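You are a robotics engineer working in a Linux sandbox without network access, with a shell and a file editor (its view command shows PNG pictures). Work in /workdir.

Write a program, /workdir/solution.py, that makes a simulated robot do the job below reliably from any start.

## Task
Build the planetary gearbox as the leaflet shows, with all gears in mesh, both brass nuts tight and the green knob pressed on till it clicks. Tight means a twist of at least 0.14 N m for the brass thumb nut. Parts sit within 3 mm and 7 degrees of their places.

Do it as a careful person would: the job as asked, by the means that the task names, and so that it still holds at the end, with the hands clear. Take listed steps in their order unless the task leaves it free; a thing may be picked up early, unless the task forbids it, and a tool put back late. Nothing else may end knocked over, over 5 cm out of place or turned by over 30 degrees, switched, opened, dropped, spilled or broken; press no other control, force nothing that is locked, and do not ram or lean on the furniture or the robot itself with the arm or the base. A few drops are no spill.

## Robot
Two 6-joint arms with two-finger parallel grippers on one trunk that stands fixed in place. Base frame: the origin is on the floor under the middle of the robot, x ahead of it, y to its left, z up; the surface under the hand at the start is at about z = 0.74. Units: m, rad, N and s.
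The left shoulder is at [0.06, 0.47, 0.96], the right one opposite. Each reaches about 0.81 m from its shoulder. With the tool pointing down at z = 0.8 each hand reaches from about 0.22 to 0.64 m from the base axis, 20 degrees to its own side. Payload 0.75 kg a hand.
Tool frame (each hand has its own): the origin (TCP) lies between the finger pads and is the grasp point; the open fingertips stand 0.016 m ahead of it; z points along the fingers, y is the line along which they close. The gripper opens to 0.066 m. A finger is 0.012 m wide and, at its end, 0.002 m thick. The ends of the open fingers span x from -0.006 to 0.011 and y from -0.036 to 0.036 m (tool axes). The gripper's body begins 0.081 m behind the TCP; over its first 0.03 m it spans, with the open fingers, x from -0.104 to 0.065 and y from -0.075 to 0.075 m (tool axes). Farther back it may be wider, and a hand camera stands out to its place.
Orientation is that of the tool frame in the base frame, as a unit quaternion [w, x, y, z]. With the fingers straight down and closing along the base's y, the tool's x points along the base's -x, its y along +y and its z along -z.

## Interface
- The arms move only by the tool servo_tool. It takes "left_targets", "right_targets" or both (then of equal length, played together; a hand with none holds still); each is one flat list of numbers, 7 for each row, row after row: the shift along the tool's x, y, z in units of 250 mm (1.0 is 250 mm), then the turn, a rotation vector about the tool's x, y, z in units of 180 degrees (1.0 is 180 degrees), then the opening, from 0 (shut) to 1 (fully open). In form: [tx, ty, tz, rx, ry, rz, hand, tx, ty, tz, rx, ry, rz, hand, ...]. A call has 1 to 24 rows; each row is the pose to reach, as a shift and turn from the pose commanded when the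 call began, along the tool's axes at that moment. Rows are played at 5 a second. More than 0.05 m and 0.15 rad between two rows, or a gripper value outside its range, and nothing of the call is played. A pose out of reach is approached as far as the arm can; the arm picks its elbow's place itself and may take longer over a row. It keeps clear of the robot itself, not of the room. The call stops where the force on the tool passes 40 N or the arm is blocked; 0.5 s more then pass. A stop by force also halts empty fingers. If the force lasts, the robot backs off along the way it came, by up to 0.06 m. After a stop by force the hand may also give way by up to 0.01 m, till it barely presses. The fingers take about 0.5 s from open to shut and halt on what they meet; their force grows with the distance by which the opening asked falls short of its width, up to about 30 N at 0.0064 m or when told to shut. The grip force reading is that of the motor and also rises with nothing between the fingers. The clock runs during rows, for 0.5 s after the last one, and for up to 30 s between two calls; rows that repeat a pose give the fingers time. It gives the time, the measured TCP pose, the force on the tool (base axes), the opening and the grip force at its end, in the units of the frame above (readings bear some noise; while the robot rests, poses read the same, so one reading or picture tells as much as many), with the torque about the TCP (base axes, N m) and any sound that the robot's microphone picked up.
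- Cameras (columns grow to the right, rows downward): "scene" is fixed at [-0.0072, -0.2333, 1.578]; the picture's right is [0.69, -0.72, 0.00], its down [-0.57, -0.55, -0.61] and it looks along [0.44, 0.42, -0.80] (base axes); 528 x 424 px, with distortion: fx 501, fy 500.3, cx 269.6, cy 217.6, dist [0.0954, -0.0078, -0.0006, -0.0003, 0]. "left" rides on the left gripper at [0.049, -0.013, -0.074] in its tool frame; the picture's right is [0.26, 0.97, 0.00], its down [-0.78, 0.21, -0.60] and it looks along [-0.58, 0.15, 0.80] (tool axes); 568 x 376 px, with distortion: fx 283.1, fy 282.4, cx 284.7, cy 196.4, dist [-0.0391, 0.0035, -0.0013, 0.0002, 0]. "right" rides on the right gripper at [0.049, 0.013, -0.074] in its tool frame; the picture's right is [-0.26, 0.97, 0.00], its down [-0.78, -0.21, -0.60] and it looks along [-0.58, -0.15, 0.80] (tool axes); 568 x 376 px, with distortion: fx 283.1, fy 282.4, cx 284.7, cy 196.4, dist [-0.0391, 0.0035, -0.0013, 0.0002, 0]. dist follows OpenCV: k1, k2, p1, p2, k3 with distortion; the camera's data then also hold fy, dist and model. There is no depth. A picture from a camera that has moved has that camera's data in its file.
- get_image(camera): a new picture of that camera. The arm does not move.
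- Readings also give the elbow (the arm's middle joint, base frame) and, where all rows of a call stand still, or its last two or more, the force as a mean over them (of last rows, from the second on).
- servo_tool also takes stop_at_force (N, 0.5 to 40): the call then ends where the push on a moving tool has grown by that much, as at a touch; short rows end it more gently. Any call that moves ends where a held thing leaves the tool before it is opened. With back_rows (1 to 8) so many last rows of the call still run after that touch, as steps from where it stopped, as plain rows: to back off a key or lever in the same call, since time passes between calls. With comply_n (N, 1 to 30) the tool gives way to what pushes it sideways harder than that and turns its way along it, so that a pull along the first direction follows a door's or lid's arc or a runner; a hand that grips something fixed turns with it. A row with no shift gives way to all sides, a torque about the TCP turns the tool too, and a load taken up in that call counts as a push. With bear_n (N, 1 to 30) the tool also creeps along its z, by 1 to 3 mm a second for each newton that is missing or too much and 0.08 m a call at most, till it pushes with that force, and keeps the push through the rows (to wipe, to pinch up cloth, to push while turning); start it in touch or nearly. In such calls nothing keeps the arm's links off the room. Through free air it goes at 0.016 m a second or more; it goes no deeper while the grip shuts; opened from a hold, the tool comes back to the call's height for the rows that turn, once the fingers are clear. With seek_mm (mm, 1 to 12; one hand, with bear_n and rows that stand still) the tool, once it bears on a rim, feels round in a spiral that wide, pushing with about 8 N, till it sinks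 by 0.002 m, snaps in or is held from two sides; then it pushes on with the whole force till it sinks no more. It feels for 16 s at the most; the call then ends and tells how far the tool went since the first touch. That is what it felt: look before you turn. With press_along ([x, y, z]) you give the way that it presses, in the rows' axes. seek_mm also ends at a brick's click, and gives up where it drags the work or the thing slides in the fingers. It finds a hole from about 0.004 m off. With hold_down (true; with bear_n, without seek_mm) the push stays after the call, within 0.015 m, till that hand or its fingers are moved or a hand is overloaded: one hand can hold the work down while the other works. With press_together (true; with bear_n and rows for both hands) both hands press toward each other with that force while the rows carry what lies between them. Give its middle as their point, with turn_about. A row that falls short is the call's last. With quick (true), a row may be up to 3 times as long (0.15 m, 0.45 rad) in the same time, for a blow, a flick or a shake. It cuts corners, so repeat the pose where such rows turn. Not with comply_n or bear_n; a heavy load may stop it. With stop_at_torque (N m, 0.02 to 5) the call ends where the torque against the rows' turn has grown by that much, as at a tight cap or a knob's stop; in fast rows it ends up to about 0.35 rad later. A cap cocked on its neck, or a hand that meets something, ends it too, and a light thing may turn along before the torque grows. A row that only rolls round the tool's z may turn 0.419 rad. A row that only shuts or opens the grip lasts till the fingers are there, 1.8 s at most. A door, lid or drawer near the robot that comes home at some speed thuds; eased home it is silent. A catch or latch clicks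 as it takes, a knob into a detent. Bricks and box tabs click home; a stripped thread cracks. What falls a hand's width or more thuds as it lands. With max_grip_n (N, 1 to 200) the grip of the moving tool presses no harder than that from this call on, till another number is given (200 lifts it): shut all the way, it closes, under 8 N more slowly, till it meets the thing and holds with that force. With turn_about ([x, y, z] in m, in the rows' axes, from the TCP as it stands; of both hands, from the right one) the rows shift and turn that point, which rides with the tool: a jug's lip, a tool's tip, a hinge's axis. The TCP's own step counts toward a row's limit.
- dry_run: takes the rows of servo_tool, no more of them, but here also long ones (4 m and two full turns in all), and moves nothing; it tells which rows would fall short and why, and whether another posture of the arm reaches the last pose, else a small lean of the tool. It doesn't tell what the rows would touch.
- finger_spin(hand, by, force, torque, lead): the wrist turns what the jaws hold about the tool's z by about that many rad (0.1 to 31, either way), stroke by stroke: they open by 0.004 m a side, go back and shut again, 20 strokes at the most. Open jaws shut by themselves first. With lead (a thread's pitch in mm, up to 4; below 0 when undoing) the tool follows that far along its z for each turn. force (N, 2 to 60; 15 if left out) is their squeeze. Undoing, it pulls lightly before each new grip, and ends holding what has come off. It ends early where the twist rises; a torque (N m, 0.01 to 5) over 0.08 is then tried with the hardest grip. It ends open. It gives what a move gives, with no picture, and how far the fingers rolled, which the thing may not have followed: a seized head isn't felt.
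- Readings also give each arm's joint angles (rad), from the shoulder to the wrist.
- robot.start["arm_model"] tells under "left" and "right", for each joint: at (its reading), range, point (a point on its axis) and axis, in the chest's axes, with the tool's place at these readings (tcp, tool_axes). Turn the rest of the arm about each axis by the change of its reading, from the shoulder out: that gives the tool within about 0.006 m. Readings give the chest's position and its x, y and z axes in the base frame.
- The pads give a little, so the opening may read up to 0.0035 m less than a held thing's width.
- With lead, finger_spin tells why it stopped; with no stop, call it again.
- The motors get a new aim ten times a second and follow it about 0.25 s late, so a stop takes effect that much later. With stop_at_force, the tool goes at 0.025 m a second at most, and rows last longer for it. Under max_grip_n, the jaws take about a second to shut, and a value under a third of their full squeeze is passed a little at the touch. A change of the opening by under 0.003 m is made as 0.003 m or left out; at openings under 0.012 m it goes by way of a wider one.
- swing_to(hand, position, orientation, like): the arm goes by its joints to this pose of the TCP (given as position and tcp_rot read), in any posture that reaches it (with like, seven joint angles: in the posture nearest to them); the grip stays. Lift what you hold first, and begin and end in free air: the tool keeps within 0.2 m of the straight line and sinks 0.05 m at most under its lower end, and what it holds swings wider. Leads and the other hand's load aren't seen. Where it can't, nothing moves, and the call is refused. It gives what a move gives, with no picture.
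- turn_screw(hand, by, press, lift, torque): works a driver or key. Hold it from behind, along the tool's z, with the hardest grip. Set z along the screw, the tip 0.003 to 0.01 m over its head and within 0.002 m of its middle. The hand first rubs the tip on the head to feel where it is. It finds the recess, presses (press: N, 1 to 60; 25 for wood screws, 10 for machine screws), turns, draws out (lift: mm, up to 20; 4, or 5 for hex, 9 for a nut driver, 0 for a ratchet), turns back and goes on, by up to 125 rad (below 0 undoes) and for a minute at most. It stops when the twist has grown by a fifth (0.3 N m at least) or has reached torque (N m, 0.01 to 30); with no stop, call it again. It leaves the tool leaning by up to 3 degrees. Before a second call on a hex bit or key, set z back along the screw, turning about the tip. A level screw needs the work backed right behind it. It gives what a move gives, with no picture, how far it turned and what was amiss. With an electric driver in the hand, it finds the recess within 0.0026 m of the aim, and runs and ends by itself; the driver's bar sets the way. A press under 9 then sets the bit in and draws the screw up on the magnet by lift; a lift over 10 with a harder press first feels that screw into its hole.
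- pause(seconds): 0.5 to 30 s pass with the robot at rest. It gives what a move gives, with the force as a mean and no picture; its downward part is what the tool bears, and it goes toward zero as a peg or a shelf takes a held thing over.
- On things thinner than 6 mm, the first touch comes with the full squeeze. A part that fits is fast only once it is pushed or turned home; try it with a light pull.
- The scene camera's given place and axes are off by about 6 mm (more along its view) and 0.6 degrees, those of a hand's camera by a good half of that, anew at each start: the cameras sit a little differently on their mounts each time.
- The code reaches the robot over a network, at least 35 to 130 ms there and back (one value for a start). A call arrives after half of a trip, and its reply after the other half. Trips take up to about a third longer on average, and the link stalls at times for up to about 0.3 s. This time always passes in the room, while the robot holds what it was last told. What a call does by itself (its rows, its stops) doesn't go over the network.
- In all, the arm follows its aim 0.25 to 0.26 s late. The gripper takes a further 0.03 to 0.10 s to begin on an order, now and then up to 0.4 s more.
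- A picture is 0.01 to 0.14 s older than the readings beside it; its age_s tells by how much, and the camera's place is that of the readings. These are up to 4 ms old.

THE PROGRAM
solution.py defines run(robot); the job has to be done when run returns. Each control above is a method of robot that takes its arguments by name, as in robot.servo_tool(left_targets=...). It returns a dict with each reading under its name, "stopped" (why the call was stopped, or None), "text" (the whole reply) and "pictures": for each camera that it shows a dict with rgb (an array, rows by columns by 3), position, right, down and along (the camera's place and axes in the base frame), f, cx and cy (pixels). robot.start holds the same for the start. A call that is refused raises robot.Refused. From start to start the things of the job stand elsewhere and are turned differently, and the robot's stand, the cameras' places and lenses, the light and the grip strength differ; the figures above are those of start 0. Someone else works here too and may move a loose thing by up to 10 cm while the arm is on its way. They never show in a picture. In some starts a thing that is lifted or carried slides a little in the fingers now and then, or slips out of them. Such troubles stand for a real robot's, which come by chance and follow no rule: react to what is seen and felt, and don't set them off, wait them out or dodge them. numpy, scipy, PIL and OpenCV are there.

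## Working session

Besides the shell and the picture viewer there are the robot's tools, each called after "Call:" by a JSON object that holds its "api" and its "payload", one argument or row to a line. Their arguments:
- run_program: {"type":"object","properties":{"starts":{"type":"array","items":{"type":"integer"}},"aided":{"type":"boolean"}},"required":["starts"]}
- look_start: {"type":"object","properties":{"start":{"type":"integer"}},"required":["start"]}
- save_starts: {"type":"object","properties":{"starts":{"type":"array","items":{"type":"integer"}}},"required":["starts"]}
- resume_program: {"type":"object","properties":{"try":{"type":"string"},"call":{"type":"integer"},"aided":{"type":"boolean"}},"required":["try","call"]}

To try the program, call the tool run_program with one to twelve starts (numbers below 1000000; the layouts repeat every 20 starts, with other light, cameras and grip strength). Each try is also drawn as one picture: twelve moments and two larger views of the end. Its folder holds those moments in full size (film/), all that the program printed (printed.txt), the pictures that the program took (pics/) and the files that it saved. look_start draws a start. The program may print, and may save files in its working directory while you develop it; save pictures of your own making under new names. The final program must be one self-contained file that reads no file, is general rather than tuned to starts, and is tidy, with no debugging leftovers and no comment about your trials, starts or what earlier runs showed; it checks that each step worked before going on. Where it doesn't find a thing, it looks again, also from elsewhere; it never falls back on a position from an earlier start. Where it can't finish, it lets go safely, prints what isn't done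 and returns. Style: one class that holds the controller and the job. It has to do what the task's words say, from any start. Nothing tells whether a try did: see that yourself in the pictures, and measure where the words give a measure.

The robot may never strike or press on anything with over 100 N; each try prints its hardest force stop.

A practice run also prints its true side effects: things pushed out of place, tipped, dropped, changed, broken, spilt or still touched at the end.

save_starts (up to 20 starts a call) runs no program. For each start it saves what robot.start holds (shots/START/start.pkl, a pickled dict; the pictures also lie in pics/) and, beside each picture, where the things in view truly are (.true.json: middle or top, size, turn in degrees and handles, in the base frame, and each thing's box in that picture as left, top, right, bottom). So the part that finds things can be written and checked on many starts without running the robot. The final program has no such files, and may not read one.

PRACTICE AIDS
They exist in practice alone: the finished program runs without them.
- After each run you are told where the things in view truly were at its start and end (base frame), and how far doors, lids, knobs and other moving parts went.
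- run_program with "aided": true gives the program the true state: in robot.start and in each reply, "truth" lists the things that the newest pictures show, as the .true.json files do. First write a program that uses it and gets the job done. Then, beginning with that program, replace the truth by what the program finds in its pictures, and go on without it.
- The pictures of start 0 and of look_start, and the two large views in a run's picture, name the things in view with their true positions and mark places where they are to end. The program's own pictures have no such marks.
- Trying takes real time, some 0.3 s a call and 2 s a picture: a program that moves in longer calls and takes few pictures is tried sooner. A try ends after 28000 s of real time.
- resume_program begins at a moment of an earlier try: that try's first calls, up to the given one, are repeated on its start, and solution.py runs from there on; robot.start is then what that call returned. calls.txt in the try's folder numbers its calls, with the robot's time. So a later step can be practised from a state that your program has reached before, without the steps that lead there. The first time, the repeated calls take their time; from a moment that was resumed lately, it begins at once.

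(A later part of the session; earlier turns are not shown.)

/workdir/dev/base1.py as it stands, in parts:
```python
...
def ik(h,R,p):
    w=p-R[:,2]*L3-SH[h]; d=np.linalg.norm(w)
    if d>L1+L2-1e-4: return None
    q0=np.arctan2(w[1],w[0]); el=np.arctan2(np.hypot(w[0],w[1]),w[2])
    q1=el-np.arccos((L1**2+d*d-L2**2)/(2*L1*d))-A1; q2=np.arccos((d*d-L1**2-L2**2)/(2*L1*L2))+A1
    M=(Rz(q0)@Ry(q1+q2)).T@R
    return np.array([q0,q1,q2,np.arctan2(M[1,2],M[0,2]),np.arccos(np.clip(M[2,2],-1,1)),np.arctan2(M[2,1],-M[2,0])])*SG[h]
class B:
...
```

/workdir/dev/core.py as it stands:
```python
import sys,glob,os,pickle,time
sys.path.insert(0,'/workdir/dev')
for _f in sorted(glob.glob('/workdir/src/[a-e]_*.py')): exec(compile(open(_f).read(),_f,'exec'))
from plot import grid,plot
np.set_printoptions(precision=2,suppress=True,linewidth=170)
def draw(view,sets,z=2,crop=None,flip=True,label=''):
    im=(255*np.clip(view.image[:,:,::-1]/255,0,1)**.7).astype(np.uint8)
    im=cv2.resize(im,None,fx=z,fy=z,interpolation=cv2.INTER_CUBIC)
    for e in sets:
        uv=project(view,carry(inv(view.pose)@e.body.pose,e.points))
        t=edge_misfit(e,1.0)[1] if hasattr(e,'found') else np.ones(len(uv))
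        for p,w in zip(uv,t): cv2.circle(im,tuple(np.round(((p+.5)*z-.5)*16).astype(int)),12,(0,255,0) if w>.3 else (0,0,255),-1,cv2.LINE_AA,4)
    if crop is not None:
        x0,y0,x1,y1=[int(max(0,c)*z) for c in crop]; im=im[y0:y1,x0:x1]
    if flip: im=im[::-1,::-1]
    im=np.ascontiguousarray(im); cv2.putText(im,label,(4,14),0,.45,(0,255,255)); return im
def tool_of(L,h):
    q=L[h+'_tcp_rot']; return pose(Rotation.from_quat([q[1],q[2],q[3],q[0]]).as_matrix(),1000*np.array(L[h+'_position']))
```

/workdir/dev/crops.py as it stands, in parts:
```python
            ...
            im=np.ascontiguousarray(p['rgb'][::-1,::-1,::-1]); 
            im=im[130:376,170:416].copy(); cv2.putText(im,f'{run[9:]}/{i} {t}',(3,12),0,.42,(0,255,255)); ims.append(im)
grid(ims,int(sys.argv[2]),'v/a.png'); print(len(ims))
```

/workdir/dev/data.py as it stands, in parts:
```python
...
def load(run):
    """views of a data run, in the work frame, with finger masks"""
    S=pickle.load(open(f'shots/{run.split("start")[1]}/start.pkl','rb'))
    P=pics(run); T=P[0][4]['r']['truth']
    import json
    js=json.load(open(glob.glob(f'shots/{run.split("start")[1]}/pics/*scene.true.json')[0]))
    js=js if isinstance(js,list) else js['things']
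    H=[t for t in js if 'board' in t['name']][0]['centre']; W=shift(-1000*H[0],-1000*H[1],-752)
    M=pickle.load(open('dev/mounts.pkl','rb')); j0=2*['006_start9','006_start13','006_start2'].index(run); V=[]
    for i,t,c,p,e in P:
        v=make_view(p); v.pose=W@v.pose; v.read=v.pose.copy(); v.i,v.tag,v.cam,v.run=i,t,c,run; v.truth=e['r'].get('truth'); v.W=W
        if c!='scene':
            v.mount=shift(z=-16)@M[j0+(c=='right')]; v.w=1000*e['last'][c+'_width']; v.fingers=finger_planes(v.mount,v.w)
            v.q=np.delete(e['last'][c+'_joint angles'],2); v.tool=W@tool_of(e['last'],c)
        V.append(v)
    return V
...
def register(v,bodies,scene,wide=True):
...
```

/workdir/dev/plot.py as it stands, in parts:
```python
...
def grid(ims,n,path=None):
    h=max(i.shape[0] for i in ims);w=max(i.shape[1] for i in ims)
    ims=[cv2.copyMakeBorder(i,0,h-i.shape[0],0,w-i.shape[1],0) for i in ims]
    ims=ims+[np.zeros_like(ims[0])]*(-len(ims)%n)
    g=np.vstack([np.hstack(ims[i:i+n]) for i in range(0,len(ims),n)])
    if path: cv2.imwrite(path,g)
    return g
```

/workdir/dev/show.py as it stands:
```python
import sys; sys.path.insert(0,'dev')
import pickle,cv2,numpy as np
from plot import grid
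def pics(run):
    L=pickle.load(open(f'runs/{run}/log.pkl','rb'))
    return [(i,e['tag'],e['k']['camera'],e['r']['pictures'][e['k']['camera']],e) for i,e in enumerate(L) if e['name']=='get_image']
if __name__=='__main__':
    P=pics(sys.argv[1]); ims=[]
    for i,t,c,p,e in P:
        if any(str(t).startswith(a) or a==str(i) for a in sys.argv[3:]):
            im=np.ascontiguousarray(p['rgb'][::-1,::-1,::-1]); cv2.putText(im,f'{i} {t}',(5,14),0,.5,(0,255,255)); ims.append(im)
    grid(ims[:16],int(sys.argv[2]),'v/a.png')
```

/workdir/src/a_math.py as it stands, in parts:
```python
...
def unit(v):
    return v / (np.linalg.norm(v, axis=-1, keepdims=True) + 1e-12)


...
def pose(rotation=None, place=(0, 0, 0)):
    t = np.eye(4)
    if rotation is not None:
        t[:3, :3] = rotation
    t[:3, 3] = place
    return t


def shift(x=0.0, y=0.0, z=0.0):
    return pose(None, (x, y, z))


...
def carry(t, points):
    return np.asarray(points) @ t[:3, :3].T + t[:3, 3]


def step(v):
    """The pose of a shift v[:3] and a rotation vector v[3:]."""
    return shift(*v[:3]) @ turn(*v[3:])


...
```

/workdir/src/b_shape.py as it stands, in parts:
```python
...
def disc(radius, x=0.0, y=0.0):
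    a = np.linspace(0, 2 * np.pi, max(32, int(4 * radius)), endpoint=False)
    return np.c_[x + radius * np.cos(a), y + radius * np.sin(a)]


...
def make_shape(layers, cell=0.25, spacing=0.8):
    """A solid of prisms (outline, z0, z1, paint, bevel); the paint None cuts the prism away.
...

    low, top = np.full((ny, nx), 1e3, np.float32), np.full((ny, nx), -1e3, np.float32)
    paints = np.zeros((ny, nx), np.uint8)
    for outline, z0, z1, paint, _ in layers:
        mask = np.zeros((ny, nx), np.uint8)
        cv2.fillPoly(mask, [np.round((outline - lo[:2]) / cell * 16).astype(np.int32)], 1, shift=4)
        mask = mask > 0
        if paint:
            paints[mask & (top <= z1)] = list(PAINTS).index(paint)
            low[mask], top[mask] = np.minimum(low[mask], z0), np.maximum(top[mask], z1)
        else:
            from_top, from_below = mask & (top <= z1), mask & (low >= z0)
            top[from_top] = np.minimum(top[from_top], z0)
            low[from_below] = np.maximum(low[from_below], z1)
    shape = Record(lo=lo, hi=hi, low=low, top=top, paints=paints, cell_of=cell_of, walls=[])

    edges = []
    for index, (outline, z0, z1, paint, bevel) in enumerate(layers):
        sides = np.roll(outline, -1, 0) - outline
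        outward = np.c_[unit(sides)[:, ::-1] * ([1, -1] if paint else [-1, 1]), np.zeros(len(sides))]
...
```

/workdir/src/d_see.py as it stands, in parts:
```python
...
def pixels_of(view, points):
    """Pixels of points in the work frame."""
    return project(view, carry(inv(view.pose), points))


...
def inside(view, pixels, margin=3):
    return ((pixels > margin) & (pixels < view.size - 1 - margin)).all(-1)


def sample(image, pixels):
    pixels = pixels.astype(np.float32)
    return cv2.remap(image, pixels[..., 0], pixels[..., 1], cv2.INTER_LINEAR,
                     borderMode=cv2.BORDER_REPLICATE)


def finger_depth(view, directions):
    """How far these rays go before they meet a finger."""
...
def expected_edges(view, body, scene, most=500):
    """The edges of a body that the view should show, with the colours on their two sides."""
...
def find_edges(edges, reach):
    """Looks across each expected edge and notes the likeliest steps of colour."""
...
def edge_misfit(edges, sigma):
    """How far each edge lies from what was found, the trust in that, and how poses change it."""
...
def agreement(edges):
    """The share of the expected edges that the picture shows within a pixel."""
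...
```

View /workdir/v/a.png

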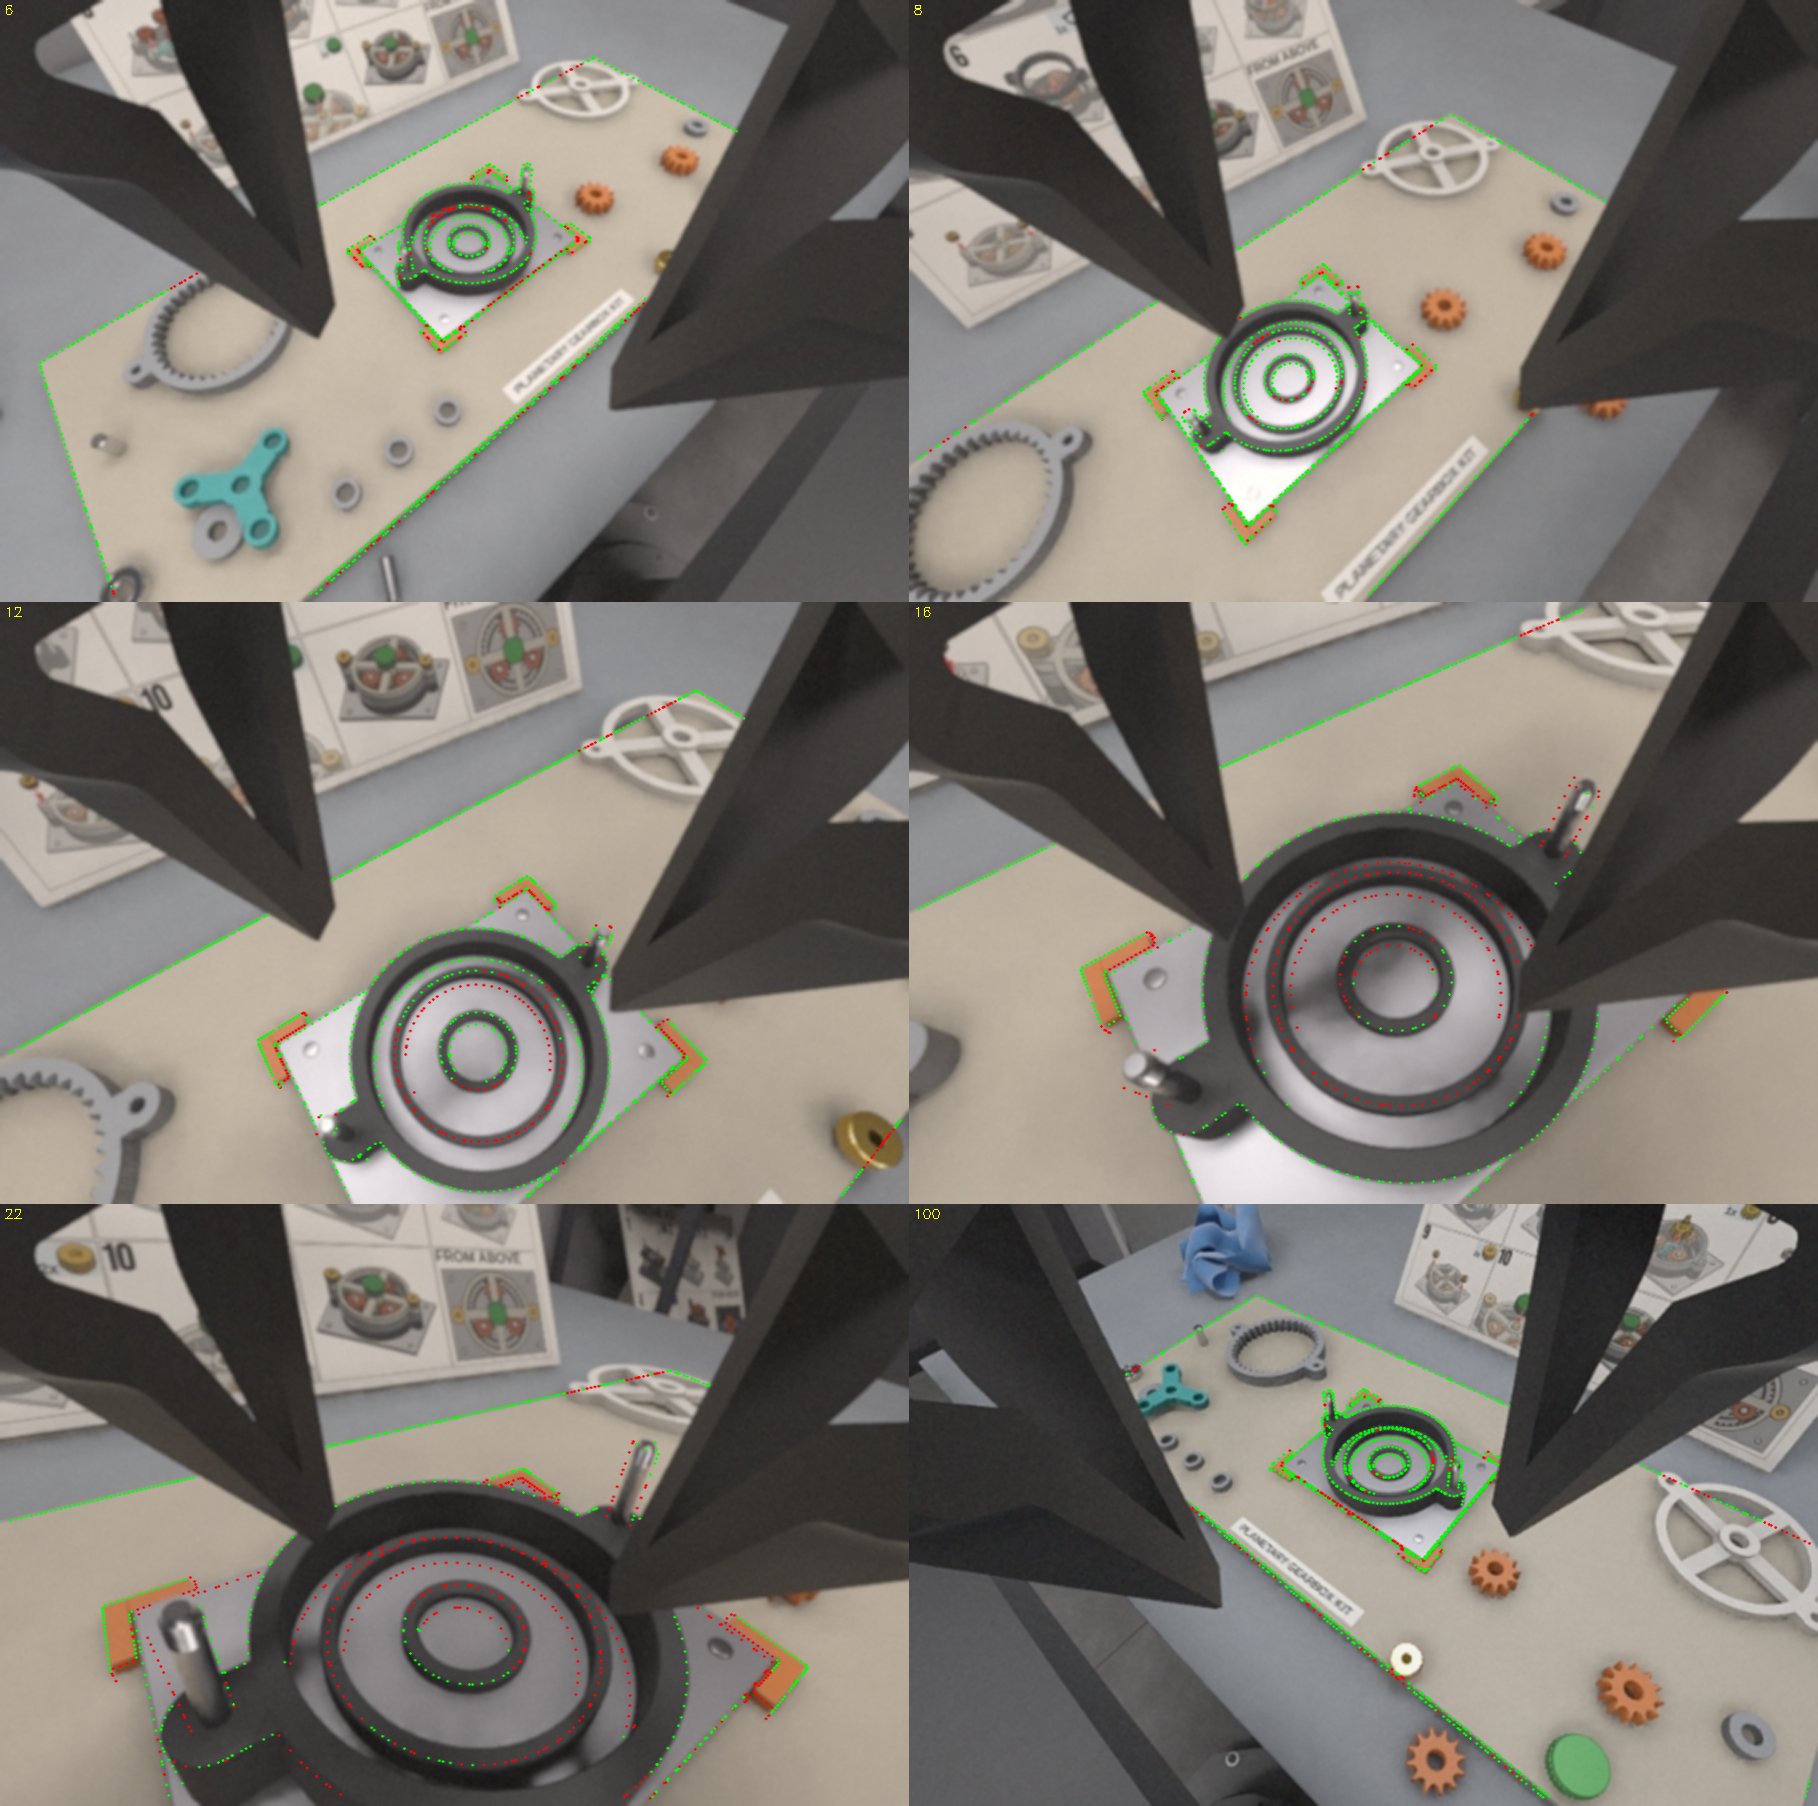

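```bash
cd /workdir; cat > dev/ba.py <<'E'
from data import *
def dparam(fn,par,names):
    base=fn(par); D={}
    for j,n in enumerate(names):
        q=dict(par); q[n]+=1e-4; L=fn(q)
        for k in base:
            for i,(a,b) in enumerate(zip(base[k],L[k])):
                do=(b[0]-a[0])/1e-4; dz=((b[1]-a[1])/1e-4,(b[2]-a[2])/1e-4,0)
                if np.abs(do).max()>1e-6 or abs(dz[0])+abs(dz[1])>1e-6: D.setdefault((k,i),[]).append((j,do,dz))
    return base,D
def bundle(fn,par,sig,views,rounds,verbose=True):
    """views carry .scene (bodies with .name,.spread)"""
    names=[n for n in par if sig.get(n,2)>0]; p0=np.array([par[n] for n in names])
    bodies={id(b):b for v in views for b in v.scene}; things=list(bodies.values())+views
    slot={id(t):len(names)+6*i for i,t in enumerate(things)}; N=len(names)+6*len(things)
    for t in things: t.p0=getattr(t,'p0',t.pose)
    for reach,sigma in rounds:
        L,D=dparam(fn,par,names); K={k:make_shape(l,*((.5,1.5) if k=='board' else ())) for k,l in L.items()}
        for b in bodies.values(): b.shape=K[b.name]
        H=np.zeros((N,N)); g=np.zeros(N); sc={}
        for v in views:
            v.sets=[]
            for b in v.scene:
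                e=expected_edges(v,b,v.scene,600)
                if len(e.uv)<8: continue
                find_edges(e,reach); v.sets.append(e); off,tr,jc,jb=edge_misfit(e,sigma); sc.setdefault(b.name,[]).append(agreement(e))
                Jp=np.zeros((len(off),len(names))); own=jb[:,:3]
                for i in np.unique(e.number//3).astype(int):
                    if (b.name,i) not in D: continue
                    k=np.flatnonzero(e.number//3==i); o=L[b.name][i][0]; s=np.roll(o,-1,0)-o
                    t=np.clip(((e.points[k,None,:2]-o)*s).sum(2)/(s*s).sum(1),0,1); n=np.linalg.norm(e.points[k,None,:2]-o-t[...,None]*s,axis=2).argmin(1); t=t[np.arange(len(k)),n][:,None]
                    for j,do,dz in D[b.name,i]:
                        Jp[k,j]=(own[k,:2]*(do[n]*(1-t)+np.roll(do,-1,0)[n]*t)).sum(1)+own[k,2]*np.array(dz)[(e.number[k]%3).astype(int)]
                J=np.c_[Jp,jc,jb]; idx=np.r_[np.arange(len(names)),slot[id(v)]+np.arange(6),slot[id(b)]+np.arange(6)]
                dist=np.linalg.norm(carry(b.pose,e.points)-v.pose[:3,3],axis=1)
                w=tr/(.3*sigma)**2/4/(1+(dist/220)**2); H[np.ix_(idx,idx)]+=J.T@(J*w[:,None]); g[idx]+=J.T@(w*off)
        pr=np.r_[[1/sig.get(n,2)**2 for n in names],np.concatenate([1/np.array(getattr(t,'spread',[5,5,5,.05,.05,.05]),float)**2 for t in things])]
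        cur=np.r_[np.array([par[n] for n in names])-p0,np.concatenate([gap(t.p0,t.pose) for t in things])]
        C=np.linalg.inv(H+np.diag(pr)); d=C@(g-pr*cur)
        d*=1.5
        for j,n in enumerate(names): par[n]+=d[j]
        for t in things: t.pose=t.pose@step(d[slot[id(t)]:][:6])
    if verbose:
        print(' '.join(f'{n}={par[n]:.2f}({np.sqrt(C[j,j]):.2f})' for j,n in enumerate(names))); print({k:round(float(np.mean(s)),2) for k,s in sc.items()})
    return K
E
cat > dev/t4.py <<'E'
from ba import *
par=dict(px=56,py=75,pz=4,er=9,ew=9,stud=62.5,w1=54,w0=47,wz=24,m1=38.5,m0=34.5,mz=12,s1=17.5,s0=13.3,sz=10,sr=3.2,top=54,bx0=56.3,bx1=63,by0=75.3,by1=82,bl=58,bk=39,bz=4,table=-12,X=130,Y=320)
sig=dict(X=0,Y=0,top=1)
def fn(p):
    p=Record(**p); sides=(-1,1)
    board=[(box(-p.X,p.X,-p.Y,p.Y),p.table,0,'wood',0)]
    for sx in sides:
        for sy in sides:
            for x0,x1,y0,y1 in ((p.bx0,p.bx1,p.bl,p.by1),(p.bk,p.bx1,p.by0,p.by1)):
                board.append((box(*sorted((sx*x0,sx*x1)),*sorted((sy*y0,sy*y1))),-1,p.bz,'orange',0))
    h=[(box(-p.px,p.px,-p.py,p.py),0,p.pz,'plate',0)]+[(disc(p.er,0,s*p.stud),p.pz,p.wz,'black',0) for s in sides]+[(box(-p.ew,p.ew,-p.stud,p.stud),p.pz,p.wz,'black',0)]
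    for o,i,z in ((p.w1,p.w0,p.wz),(p.m1,p.m0,p.mz),(p.s1,p.s0,p.sz)):
        h+=[(disc(o),p.pz,z,'black',0),(disc(i),p.pz,z,None,0),(disc(i),0,p.pz,'plate',0)]
    h+=[(disc(p.sr,0,s*p.stud),p.wz,p.top,'steel',1) for s in sides]
    return dict(board=board,housing=h)
K={k:make_shape(l,*((.5,1.5) if k=='board' else ())) for k,l in fn(par).items()}
views=[]
for run in ('006_start9','006_start13','006_start2'):
    scene=[Record(shape=K['housing'],pose=np.eye(4),name='housing',spread=[1,1,.001,1e-5,1e-5,.01]),Record(shape=K['board'],pose=np.eye(4),name='board',spread=[1e-3]*3+[1e-5]*3)]
    for v in load(run):
        if v.tag in('survey','housing'):
            v.scene=scene; sets=register(v,scene,scene); a=[round(agreement(e),2) for e in sets]
            if min(a)>.2: views.append(v)
            else: print('skip',run,v.i,a)
bundle(fn,par,sig,views,[(8,4)]*3+[(5,2.5)]*3+[(3,1.5)]*4+[(3,1)]*4)
print([v.scene[0].pose[:2,3] for v in views[::12]])
pickle.dump((par,[(v.run,v.i,v.pose,v.gain) for v in views]),open('dev/ba1.pkl','wb'))
grid([draw(v,v.sets,1.6,label=str(v.i)) for v in views if v.i in(16,22) and v.run!='006_start2'],2,'v/a.png')
# rectified mosaic of the board
X,Y=np.meshgrid(np.arange(160,-160,-.5),np.arange(340,-340,-.5),indexing='ij'); ims=[]
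for z in (0,):
    st=[]
    for v in views:
        if v.tag!='survey': continue
        P=np.stack([X,Y,0*X+z],-1); uv=pixels_of(v,P); ok=inside(v,uv)&(finger_depth(v,unit(P-v.pose[:3,3]).reshape(-1,3))>1e4).reshape(X.shape)&(np.linalg.norm(P-v.pose[:3,3],axis=2)<420)
        st.append(np.where(ok[...,None],sample(v.image,uv)/v.gain,np.nan))
    im=np.nan_to_num(np.nanmedian(st,0))[:,:,::-1].astype(np.uint8).copy()
for y in range(-320,321,20): cv2.putText(im,str(y),(int((340-y)*2)-10,630),0,.33,(0,255,255)); cv2.line(im,(int((340-y)*2),600),(int((340-y)*2),615),(0,255,255))
for x in range(-140,141,20): cv2.putText(im,str(x),(0,int((160-x)*2)+4),0,.33,(0,255,255))
cv2.imwrite('v/b.png',im)
E
time python3 dev/t4.py 2>&1 | grep -v Warn
```

```text
  im=np.nan_to_num(np.nanmedian(st,0))[:,:,::-1].astype(np.uint8).copy()
px=55.71(0.02) py=74.45(0.03) pz=6.66(0.06) er=9.40(0.02) ew=9.06(0.02) stud=62.28(0.03) w1=54.06(0.02) w0=47.44(0.02) wz=23.93(0.05) m1=38.92(0.02) m0=34.49(2.00) mz=12.29(0.08) s1=17.68(2.00) s0=13.27(2.00) sz=10.32(2.00) sr=2.80(0.01) top=53.54(0.08) bx0=56.04(0.03) bx1=62.61(0.03) by0=74.97(0.03) by1=81.54(0.03) bl=59.15(0.04) bk=40.11(0.04) bz=5.40(0.05) table=-16.48(0.35)
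{'housing': 0.56, 'board': 0.67}
[array([ 0.04, -0.03]), array([ 0.04, -0.03]), array([-0.05, -0.04]), array([-0.05, -0.04]), array([-0.04, -0.04])]
real	1m2.319s
user	1m11.099s
sys	0m6.501s
```

```bash
cd /workdir; sed -i 's/paints\[mask & (top <= z1)\]/paints[mask \& (top <= z1 + 0.01)]/; s/mask & (top <= z1), mask & (low >= z0)/mask \& (top <= z1 + 0.01), mask \& (low >= z0 - 0.01)/' src/b_shape.py; sed -i 's/sig=dict(X=0,Y=0,top=1)/sig=dict(X=0,Y=0,top=1,table=0)/; s/pz=4,/pz=6,/; s/mz=12,/mz=13,/; s/sz=10,/sz=12,/; s/bz=4,/bz=5,/' dev/t4.py; time python3 dev/t4.py 2>&1 | grep -v Warn
```

```text
  im=np.nan_to_num(np.nanmedian(st,0))[:,:,::-1].astype(np.uint8).copy()
px=55.56(0.03) py=74.30(0.03) pz=7.02(0.06) er=9.39(0.02) ew=9.16(0.02) stud=62.08(0.03) w1=53.91(0.02) w0=47.19(0.02) wz=24.34(0.05) m1=38.83(0.02) m0=34.57(0.02) mz=14.39(0.06) s1=17.89(0.01) s0=13.37(0.01) sz=11.41(0.06) sr=2.78(0.01) top=53.95(0.09) bx0=55.90(0.03) bx1=62.54(0.03) by0=74.89(0.03) by1=81.50(0.03) bl=59.12(0.04) bk=40.08(0.04) bz=5.59(0.05)
{'housing': 0.68, 'board': 0.67}
[array([ 0.01, -0.02]), array([ 0.01, -0.02]), array([-0.04, -0.03]), array([-0.04, -0.03]), array([-0.  , -0.03])]
real	1m5.879s
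user	1m14.975s
sys	0m6.378s
```

View /workdir/v/a.png

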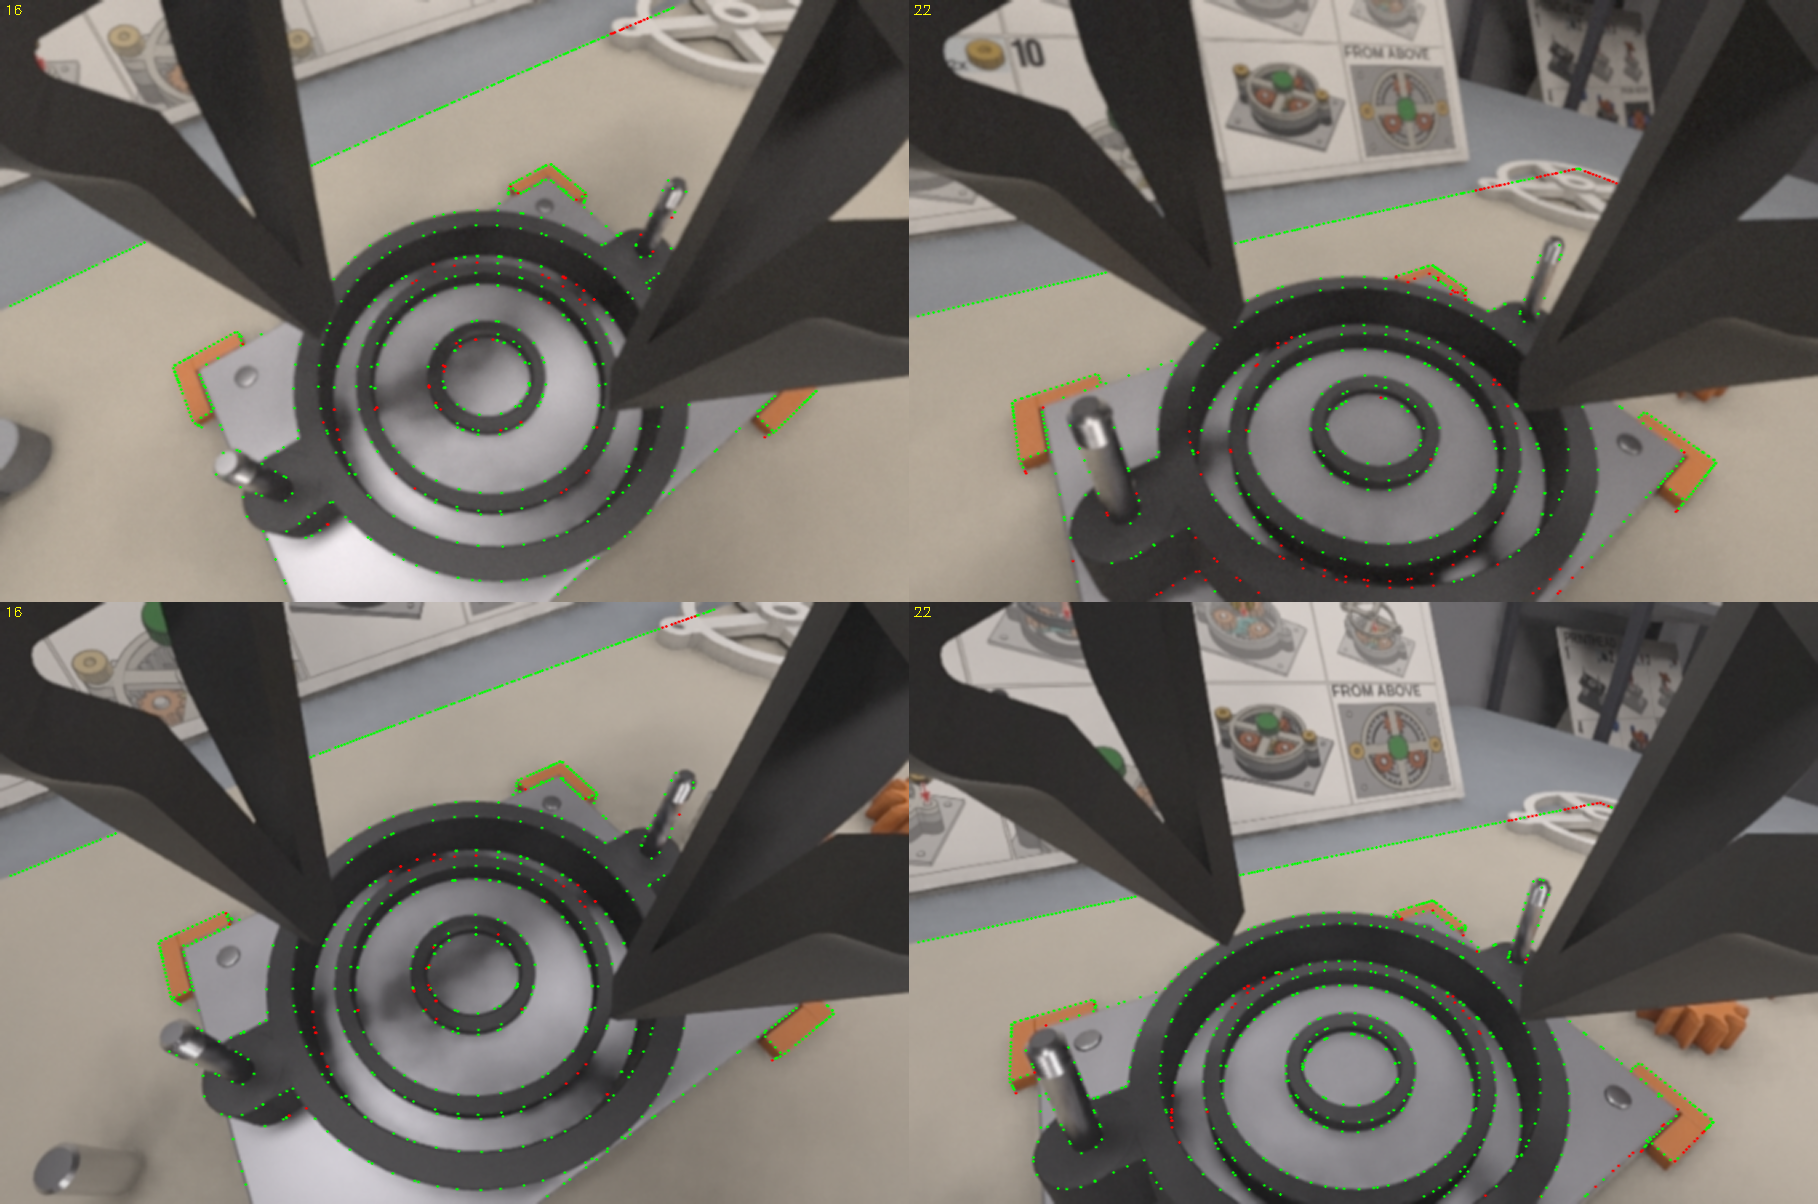

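View /workdir/v/b.png

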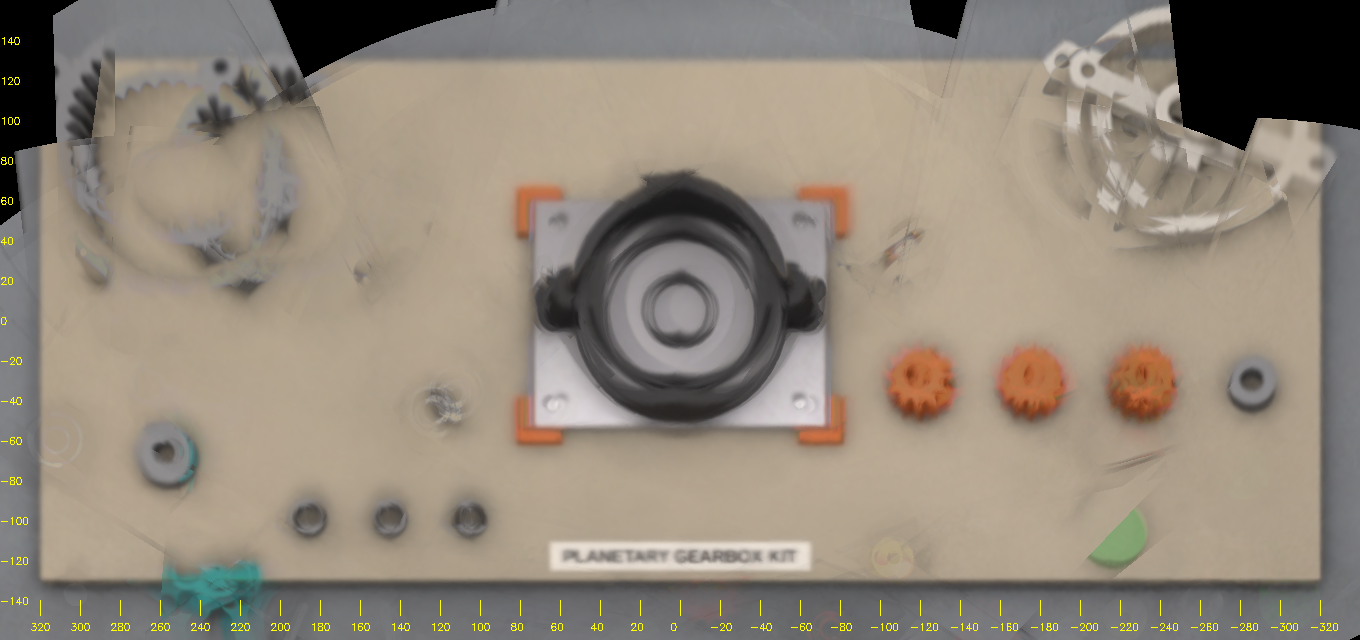

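```bash
cd /workdir; python3 - <<'E'
import sys; sys.path.insert(0,'dev')
from show import *
ims=[]
for run,ids in (('006_start9',[(123,270,190),(137,260,235),(66,315,215),(146,275,245),(57,290,300),(91,310,180)]),('006_start13',[(88,290,240),(106,285,210),(97,290,225),(140,280,180),(115,290,230),(142,290,220)])):
    P={i:(t,p) for i,t,c,p,e in pics(run)}
    for i,x,y in ids:
        t,p=P[i]; im=np.ascontiguousarray(p['rgb'][::-1,::-1,::-1]); im=(255*(im/255.)**.7).astype(np.uint8); im=cv2.resize(im[y-65:y+65,x-65:x+65],None,fx=3.4,fy=3.4,interpolation=cv2.INTER_CUBIC); cv2.putText(im,f'{run[9:]}/{i} {t}',(3,12),0,.42,(0,255,255)); ims.append(im)
grid(ims,4,'v/a.png')
E
```

```text
(no output)
```

View /workdir/v/a.png

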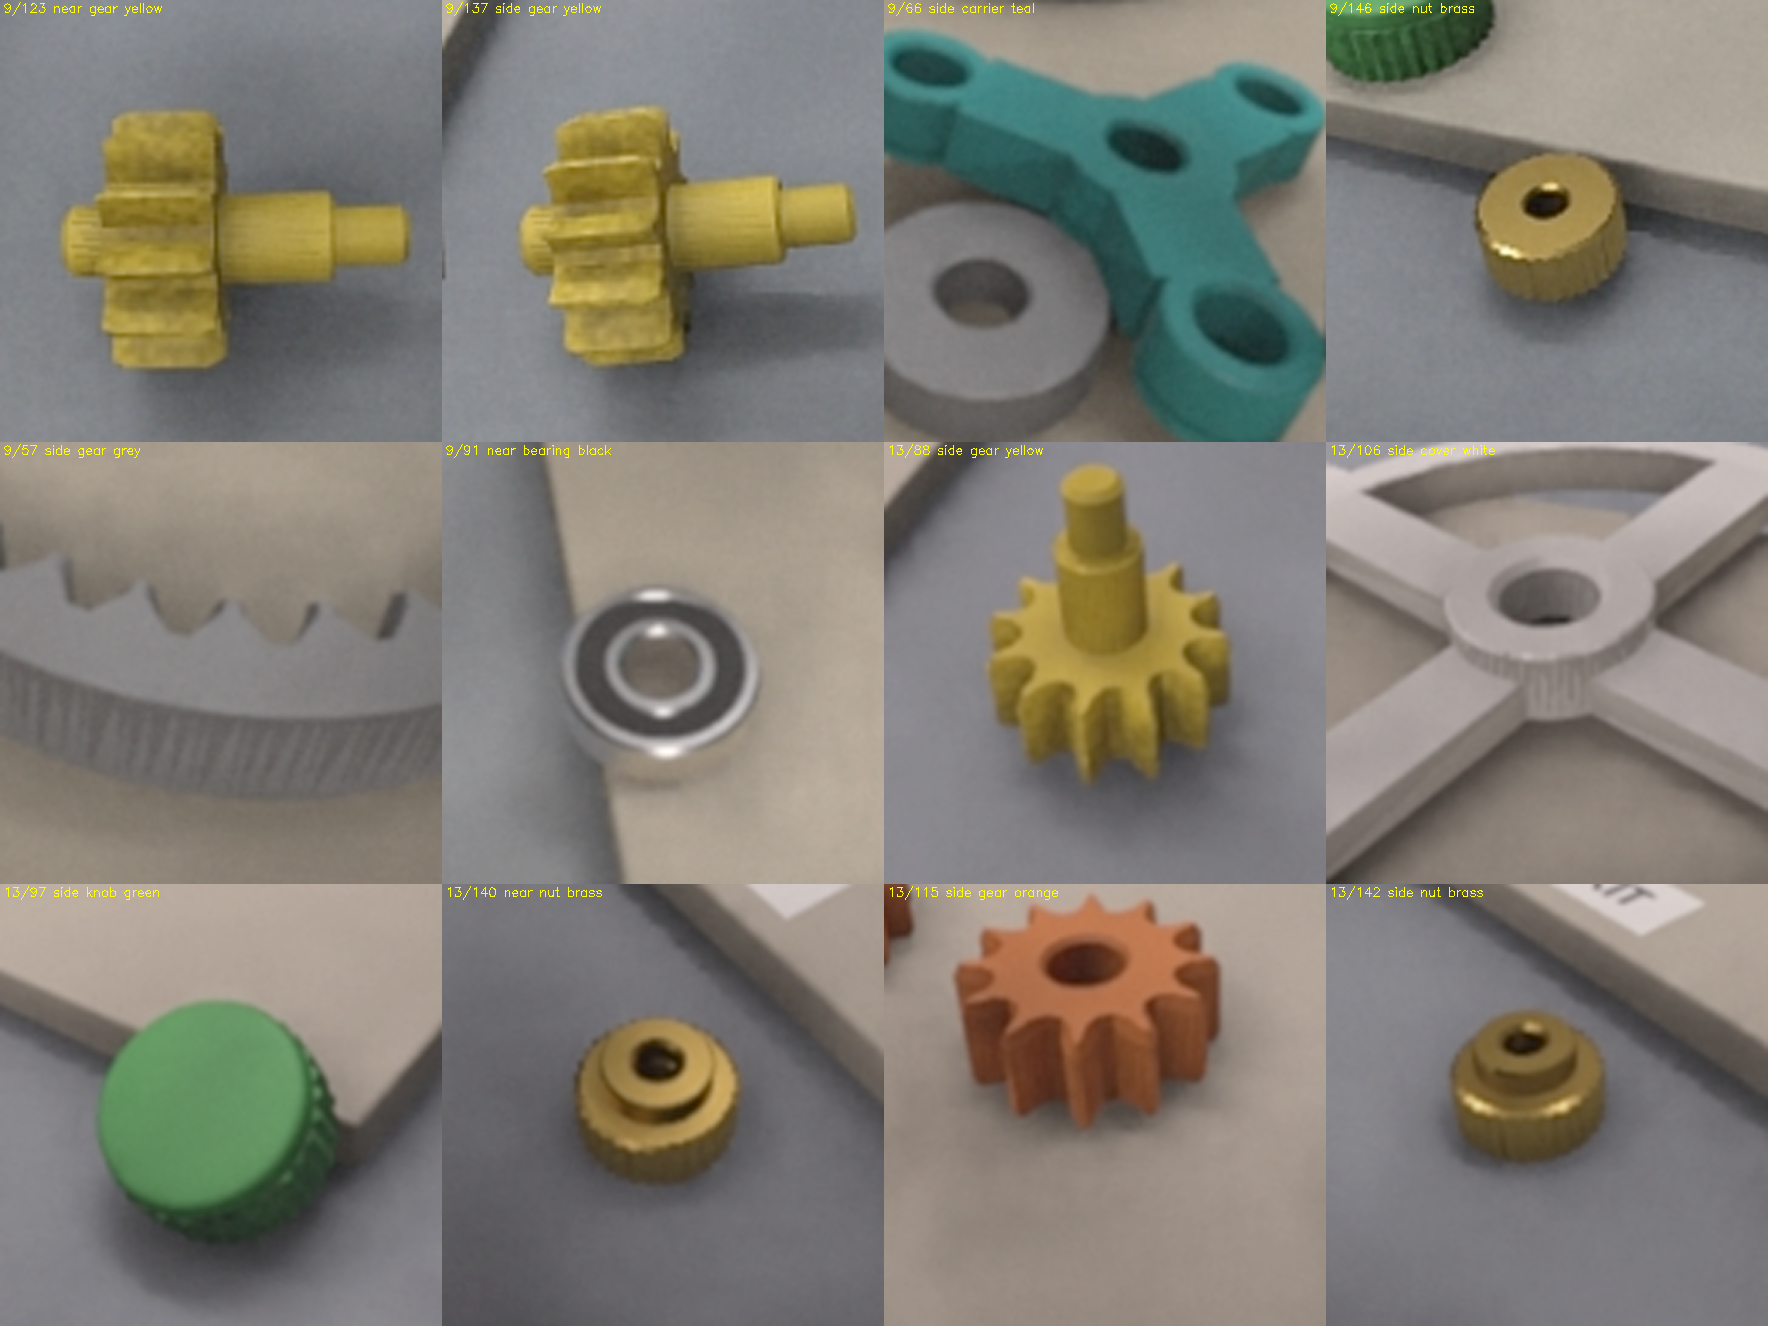

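```bash
cd /workdir; cat > dev/t5.py <<'E'
from data import *
import base1 as B
par,reg=pickle.load(open('dev/ba1.pkl','rb')); reg={(r,i):p for r,i,p,g in reg}
for run in ('006_start9','006_start13','006_start2'):
    for v in load(run):
        if (run,v.i) not in reg: continue
        T=inv(v.W)@reg[run,v.i]@inv(v.mount)@shift(-2.3,0,-16); Rd=inv(v.W)@v.tool
        q=B.ik(v.cam,T[:3,:3],T[:3,3]/1000); q0=B.ik(v.cam,Rd[:3,:3],Rd[:3,3]/1000)
        print(run[9:],v.cam[0],'%3d'%v.i,v.q.round(2),'ikres',np.round(1000*(q0-v.q)).astype(int),'true-read',np.round(1000*(q-v.q)).astype(int))
E
python3 dev/t5.py
```

```text
9 l   4 [ 0.73 -0.17  2.05  0.    1.28 -0.  ] ikres [ 1  0  1 -1 -1  2] true-read [-12   8 -15  -4  38  11]
9 l   6 [ 0.98  0.15  1.66 -0.    1.34  0.  ] ikres [ 1 -3  0  1  1 -1] true-read [-12   1 -12  -3  38  10]
9 l   8 [ 1.02  0.64  0.89 -0.    1.62 -0.  ] ikres [ 0 -4  4 -1 -2  2] true-read [-10   7 -25  -2  45  15]
9 l  10 [0.92 0.39 1.56 0.   1.24 0.  ] ikres [ 0 -1  0  1  0  0] true-read [-11   2 -15  -1  41   9]
9 l  12 [ 0.88  0.99  0.52  0.    1.64 -0.  ] ikres [ 1 -3  5  0 -2  2] true-read [ -6  27 -65  -2  67  17]
9 l  14 [ 0.88  1.03  0.57  0.    1.59 -0.  ] ikres [ 1 -3  6 -1 -4  0] true-read [ -7  21 -50  -2  59  16]
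9 l  16 [ 0.88  1.04  0.7  -0.    1.44 -0.  ] ikres [ 1 -1  1  1  0  1] true-read [ -7  13 -36   0  53  15]
9 l  18 [ 0.88  1.04  0.7  -0.    1.44  0.78] ikres [ 1 -2  1 -1  1  0] true-read [ -5  12 -35   1  49  16]
9 l  20 [ 0.88  1.04  0.7   0.    1.44 -0.78] ikres [ 1 -3  3  0 -2  0] true-read [ -7  20 -53  -4  64  14]
9 l  22 [ 0.88  0.71  1.39  0.01  0.65 -0.01] ikres [ 1 -3  3  1 -1  0] true-read [ -8   1 -12   9  41   4]
9 l  24 [0.88 1.   0.68 0.   1.48 1.56] ikres [ 0 -3  3 -2 -1  0] true-read [ -5  20 -51  -2  54  18]
9 l  27 [ 0.88  1.01  0.67  0.    1.49 -1.57] ikres [ 0  1 -1  1  3  1] true-read [ -8  30 -69  -7  70  15]
9 r  98 [ 0.82 -0.07  1.94  0.    1.29 -0.  ] ikres [-1 -3  0  1  1  1] true-read [-12 -31  23  63 -26  42]
9 r 100 [ 1.02  0.26  1.51  0.    1.38 -0.  ] ikres [ 0 -2  1  0  1  1] true-read [-10 -28  28  63 -35  45]
9 r 102 [ 1.06  0.81  0.6  -0.    1.71  0.  ] ikres [ 0  0 -1  0  1  0] true-read [-11 -63 105  64 -78  44]
9 r 104 [ 0.97  0.5   1.4  -0.    1.29  0.  ] ikres [-1 -2  1  0  0  2] true-read [-13 -30  37  64 -40  42]
9 r 106 [ 0.93  0.97  0.58 -0.    1.44  0.  ] ikres [-1 -4  7  1 -3 -1] true-read [-14 -71 125  64 -89  40]
9 r 108 [ 0.92  1.02  0.59  0.    1.4  -0.  ] ikres [ 1 -4  6 -2 -4  1] true-read [-14 -69 122  64 -89  39]
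9 r 110 [ 0.92  1.1   0.56  0.    1.4  -0.  ] ikres [ 0 -5  6  0 -3 -2] true-read [-14 -75 133  64 -94  39]
9 r 112 [ 0.89  1.11  0.53  0.1   1.42 -0.82] ikres [ 0 -4  5 -1 -2  1] true-read [-16 -70 125  63 -85  32]
9 r 114 [ 0.96  1.12  0.52 -0.1   1.43  0.83] ikres [-1 -2  4 -2 -1  3] true-read [ -13  -79  144   63 -101   48]
9 r 116 [ 0.93  0.82  1.2  -0.    0.75  0.  ] ikres [-1 -4  4  2 -3 -1] true-read [-15 -35  54  67 -56  36]
13 l   4 [ 0.42 -0.34  2.2   0.    1.29 -0.  ] ikres [ 0 -2  1 -1  0  2] true-read [ 16 -11   2 -24   3  -3]
13 l   6 [ 0.8  -0.09  1.97  0.    1.28  0.  ] ikres [ 0 -1  1  0  0  1] true-read [ 17  -5   5 -29  -4  -2]
13 l   8 [0.91 0.31 1.44 0.   1.4  0.  ] ikres [-1 -3  4  0 -2 -1] true-read [ 14  -3   5 -26  -4  -6]
13 l  10 [ 0.74  0.17  1.88 -0.    1.13 -0.  ] ikres [ 1 -2  0 -1  1  1] true-read [ 14  -7   5 -26  -2  -6]
13 l  12 [0.75 0.61 1.23 0.   1.32 0.  ] ikres [ 1 -3  3  0 -3 -1] true-read [ 13  -8  11 -27  -9  -6]
13 l  14 [ 0.76  0.98  0.73 -0.    1.8   0.  ] ikres [ 1 -3  2  1  0  0] true-read [ 11  -9  13 -22  -8 -10]
13 l  16 [ 0.76  0.73  1.31  0.    1.15 -0.  ] ikres [ 1 -1  2  1  0 -1] true-read [ 11  -6  11 -25  -7 -10]
13 l  18 [0.76 0.73 1.32 0.   1.14 0.78] ikres [ 1 -2  1 -1  1  2] true-read [ 12  -8  11 -25 -11  -9]
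13 l  20 [ 0.76  0.73  1.32  0.    1.14 -0.78] ikres [ 0 -2  2  1 -1  0] true-read [  9  -4   5 -27  -2  -9]
13 l  22 [ 0.76  0.5   1.76  0.01  0.49 -0.02] ikres [ 0 -3  1  4  0 -4] true-read [ 10  -6  10 -29  -9  -7]
13 l  24 [0.76 0.66 1.3  0.   1.19 1.57] ikres [ 1 -3  3 -2 -1  2] true-read [ 14  -5   7 -28 -11  -5]
13 l  27 [ 0.76  0.67  1.3  -0.    1.19 -1.57] ikres [ 0 -2  3  1  1  0] true-read [ 10   0  -1 -31   2  -7]
13 r  62 [0.99 0.18 1.62 0.   1.35 0.  ] ikres [ 0 -1  1  0  0 -1] true-read [ 12  -8   5 -10 -10   8]
13 r  64 [ 1.13  0.61  0.96  0.    1.59 -0.  ] ikres [ 0 -1  1 -1  0  0] true-read [ 12 -15  30 -13 -33   9]
13 r  66 [ 1.14  0.86  0.56  0.    1.29 -0.  ] ikres [-1 -3  4 -1 -1  1] true-read [ 10 -19  34 -15 -28   9]
13 r  68 [ 1.07  0.86  0.75  0.    1.57 -0.  ] ikres [ 0 -1  2  1  0 -1] true-read [  8 -15  27  -9 -25   6]
2 l   4 [ 0.6  -0.26  2.14 -0.    1.28  0.  ] ikres [-1 -1  2  1 -1  0] true-read [-11 -22   9  40  -5  14]
2 l   6 [ 0.9   0.03  1.82 -0.    1.31  0.01] ikres [ 1 -2  1 -1  1  1] true-read [-10 -24  18  42 -17  11]
2 l   8 [ 0.97  0.46  1.21 -0.    1.49  0.  ] ikres [-1  0  0  0  0  2] true-read [ -8 -27  32  42 -29  16]
2 l  10 [ 0.84  0.27  1.74 -0.    1.17  0.  ] ikres [ 1 -4  3 -2 -1  2] true-read [ -9 -25  22  43 -19  11]
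2 l  12 [ 0.83  0.75  0.97 -0.    1.44 -0.  ] ikres [ 0 -2  4 -1 -1  0] true-read [ -9 -35  51  42 -41  12]
2 l  14 [ 0.83  1.09  0.48 -0.    1.83 -0.  ] ikres [-1 -1 -3  0  2  2] true-read [-10 -64 109  44 -69  15]
2 l  16 [0.83 0.87 1.07 0.   1.26 0.  ] ikres [ 0 -3  4  0 -1  1] true-read [ -8 -31  46  43 -38  12]
2 l  18 [0.83 0.86 1.07 0.   1.26 0.78] ikres [ 0  0 -1 -1  2  0] true-read [ -8 -30  44  44 -40  12]
2 l  20 [ 0.83  0.86  1.07 -0.    1.26 -0.78] ikres [-1 -1 -1  1  0  0] true-read [-11 -27  36  41 -31  13]
2 l  22 [ 0.82  0.6   1.59 -0.    0.57 -0.  ] ikres [ 0 -3  3  3 -2  0] true-read [ -8 -25  32  48 -30   8]
2 l  24 [0.83 0.8  1.05 0.   1.31 1.56] ikres [-1 -3  3  1  0  0] true-read [ -7 -30  42  42 -41  17]
2 l  27 [ 0.83  0.8   1.05 -0.    1.31 -1.56] ikres [-1 -2  1  1 -1 -1] true-read [-11 -24  29  36 -27  15]
2 r  80 [0.92 0.05 1.79 0.   1.31 0.  ] ikres [ 0 -3  2  2  1  1] true-read [ 24 -20  21  -9 -36  20]
2 r  82 [1.08 0.42 1.27 0.   1.47 0.  ] ikres [-2 -2  3  0 -2 -1] true-read [ 21 -16  30 -13 -50  19]
2 r  84 [1.1  0.82 0.61 0.   1.49 0.  ] ikres [ 1 -3  5 -1 -2  1] true-read [ 19 -37  72 -14 -71  13]
2 r  86 [ 1.03  0.66  1.12 -0.    1.41  0.  ] ikres [ 1 -3  6  0 -3  0] true-read [ 17 -21  36  -8 -50  12]
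```

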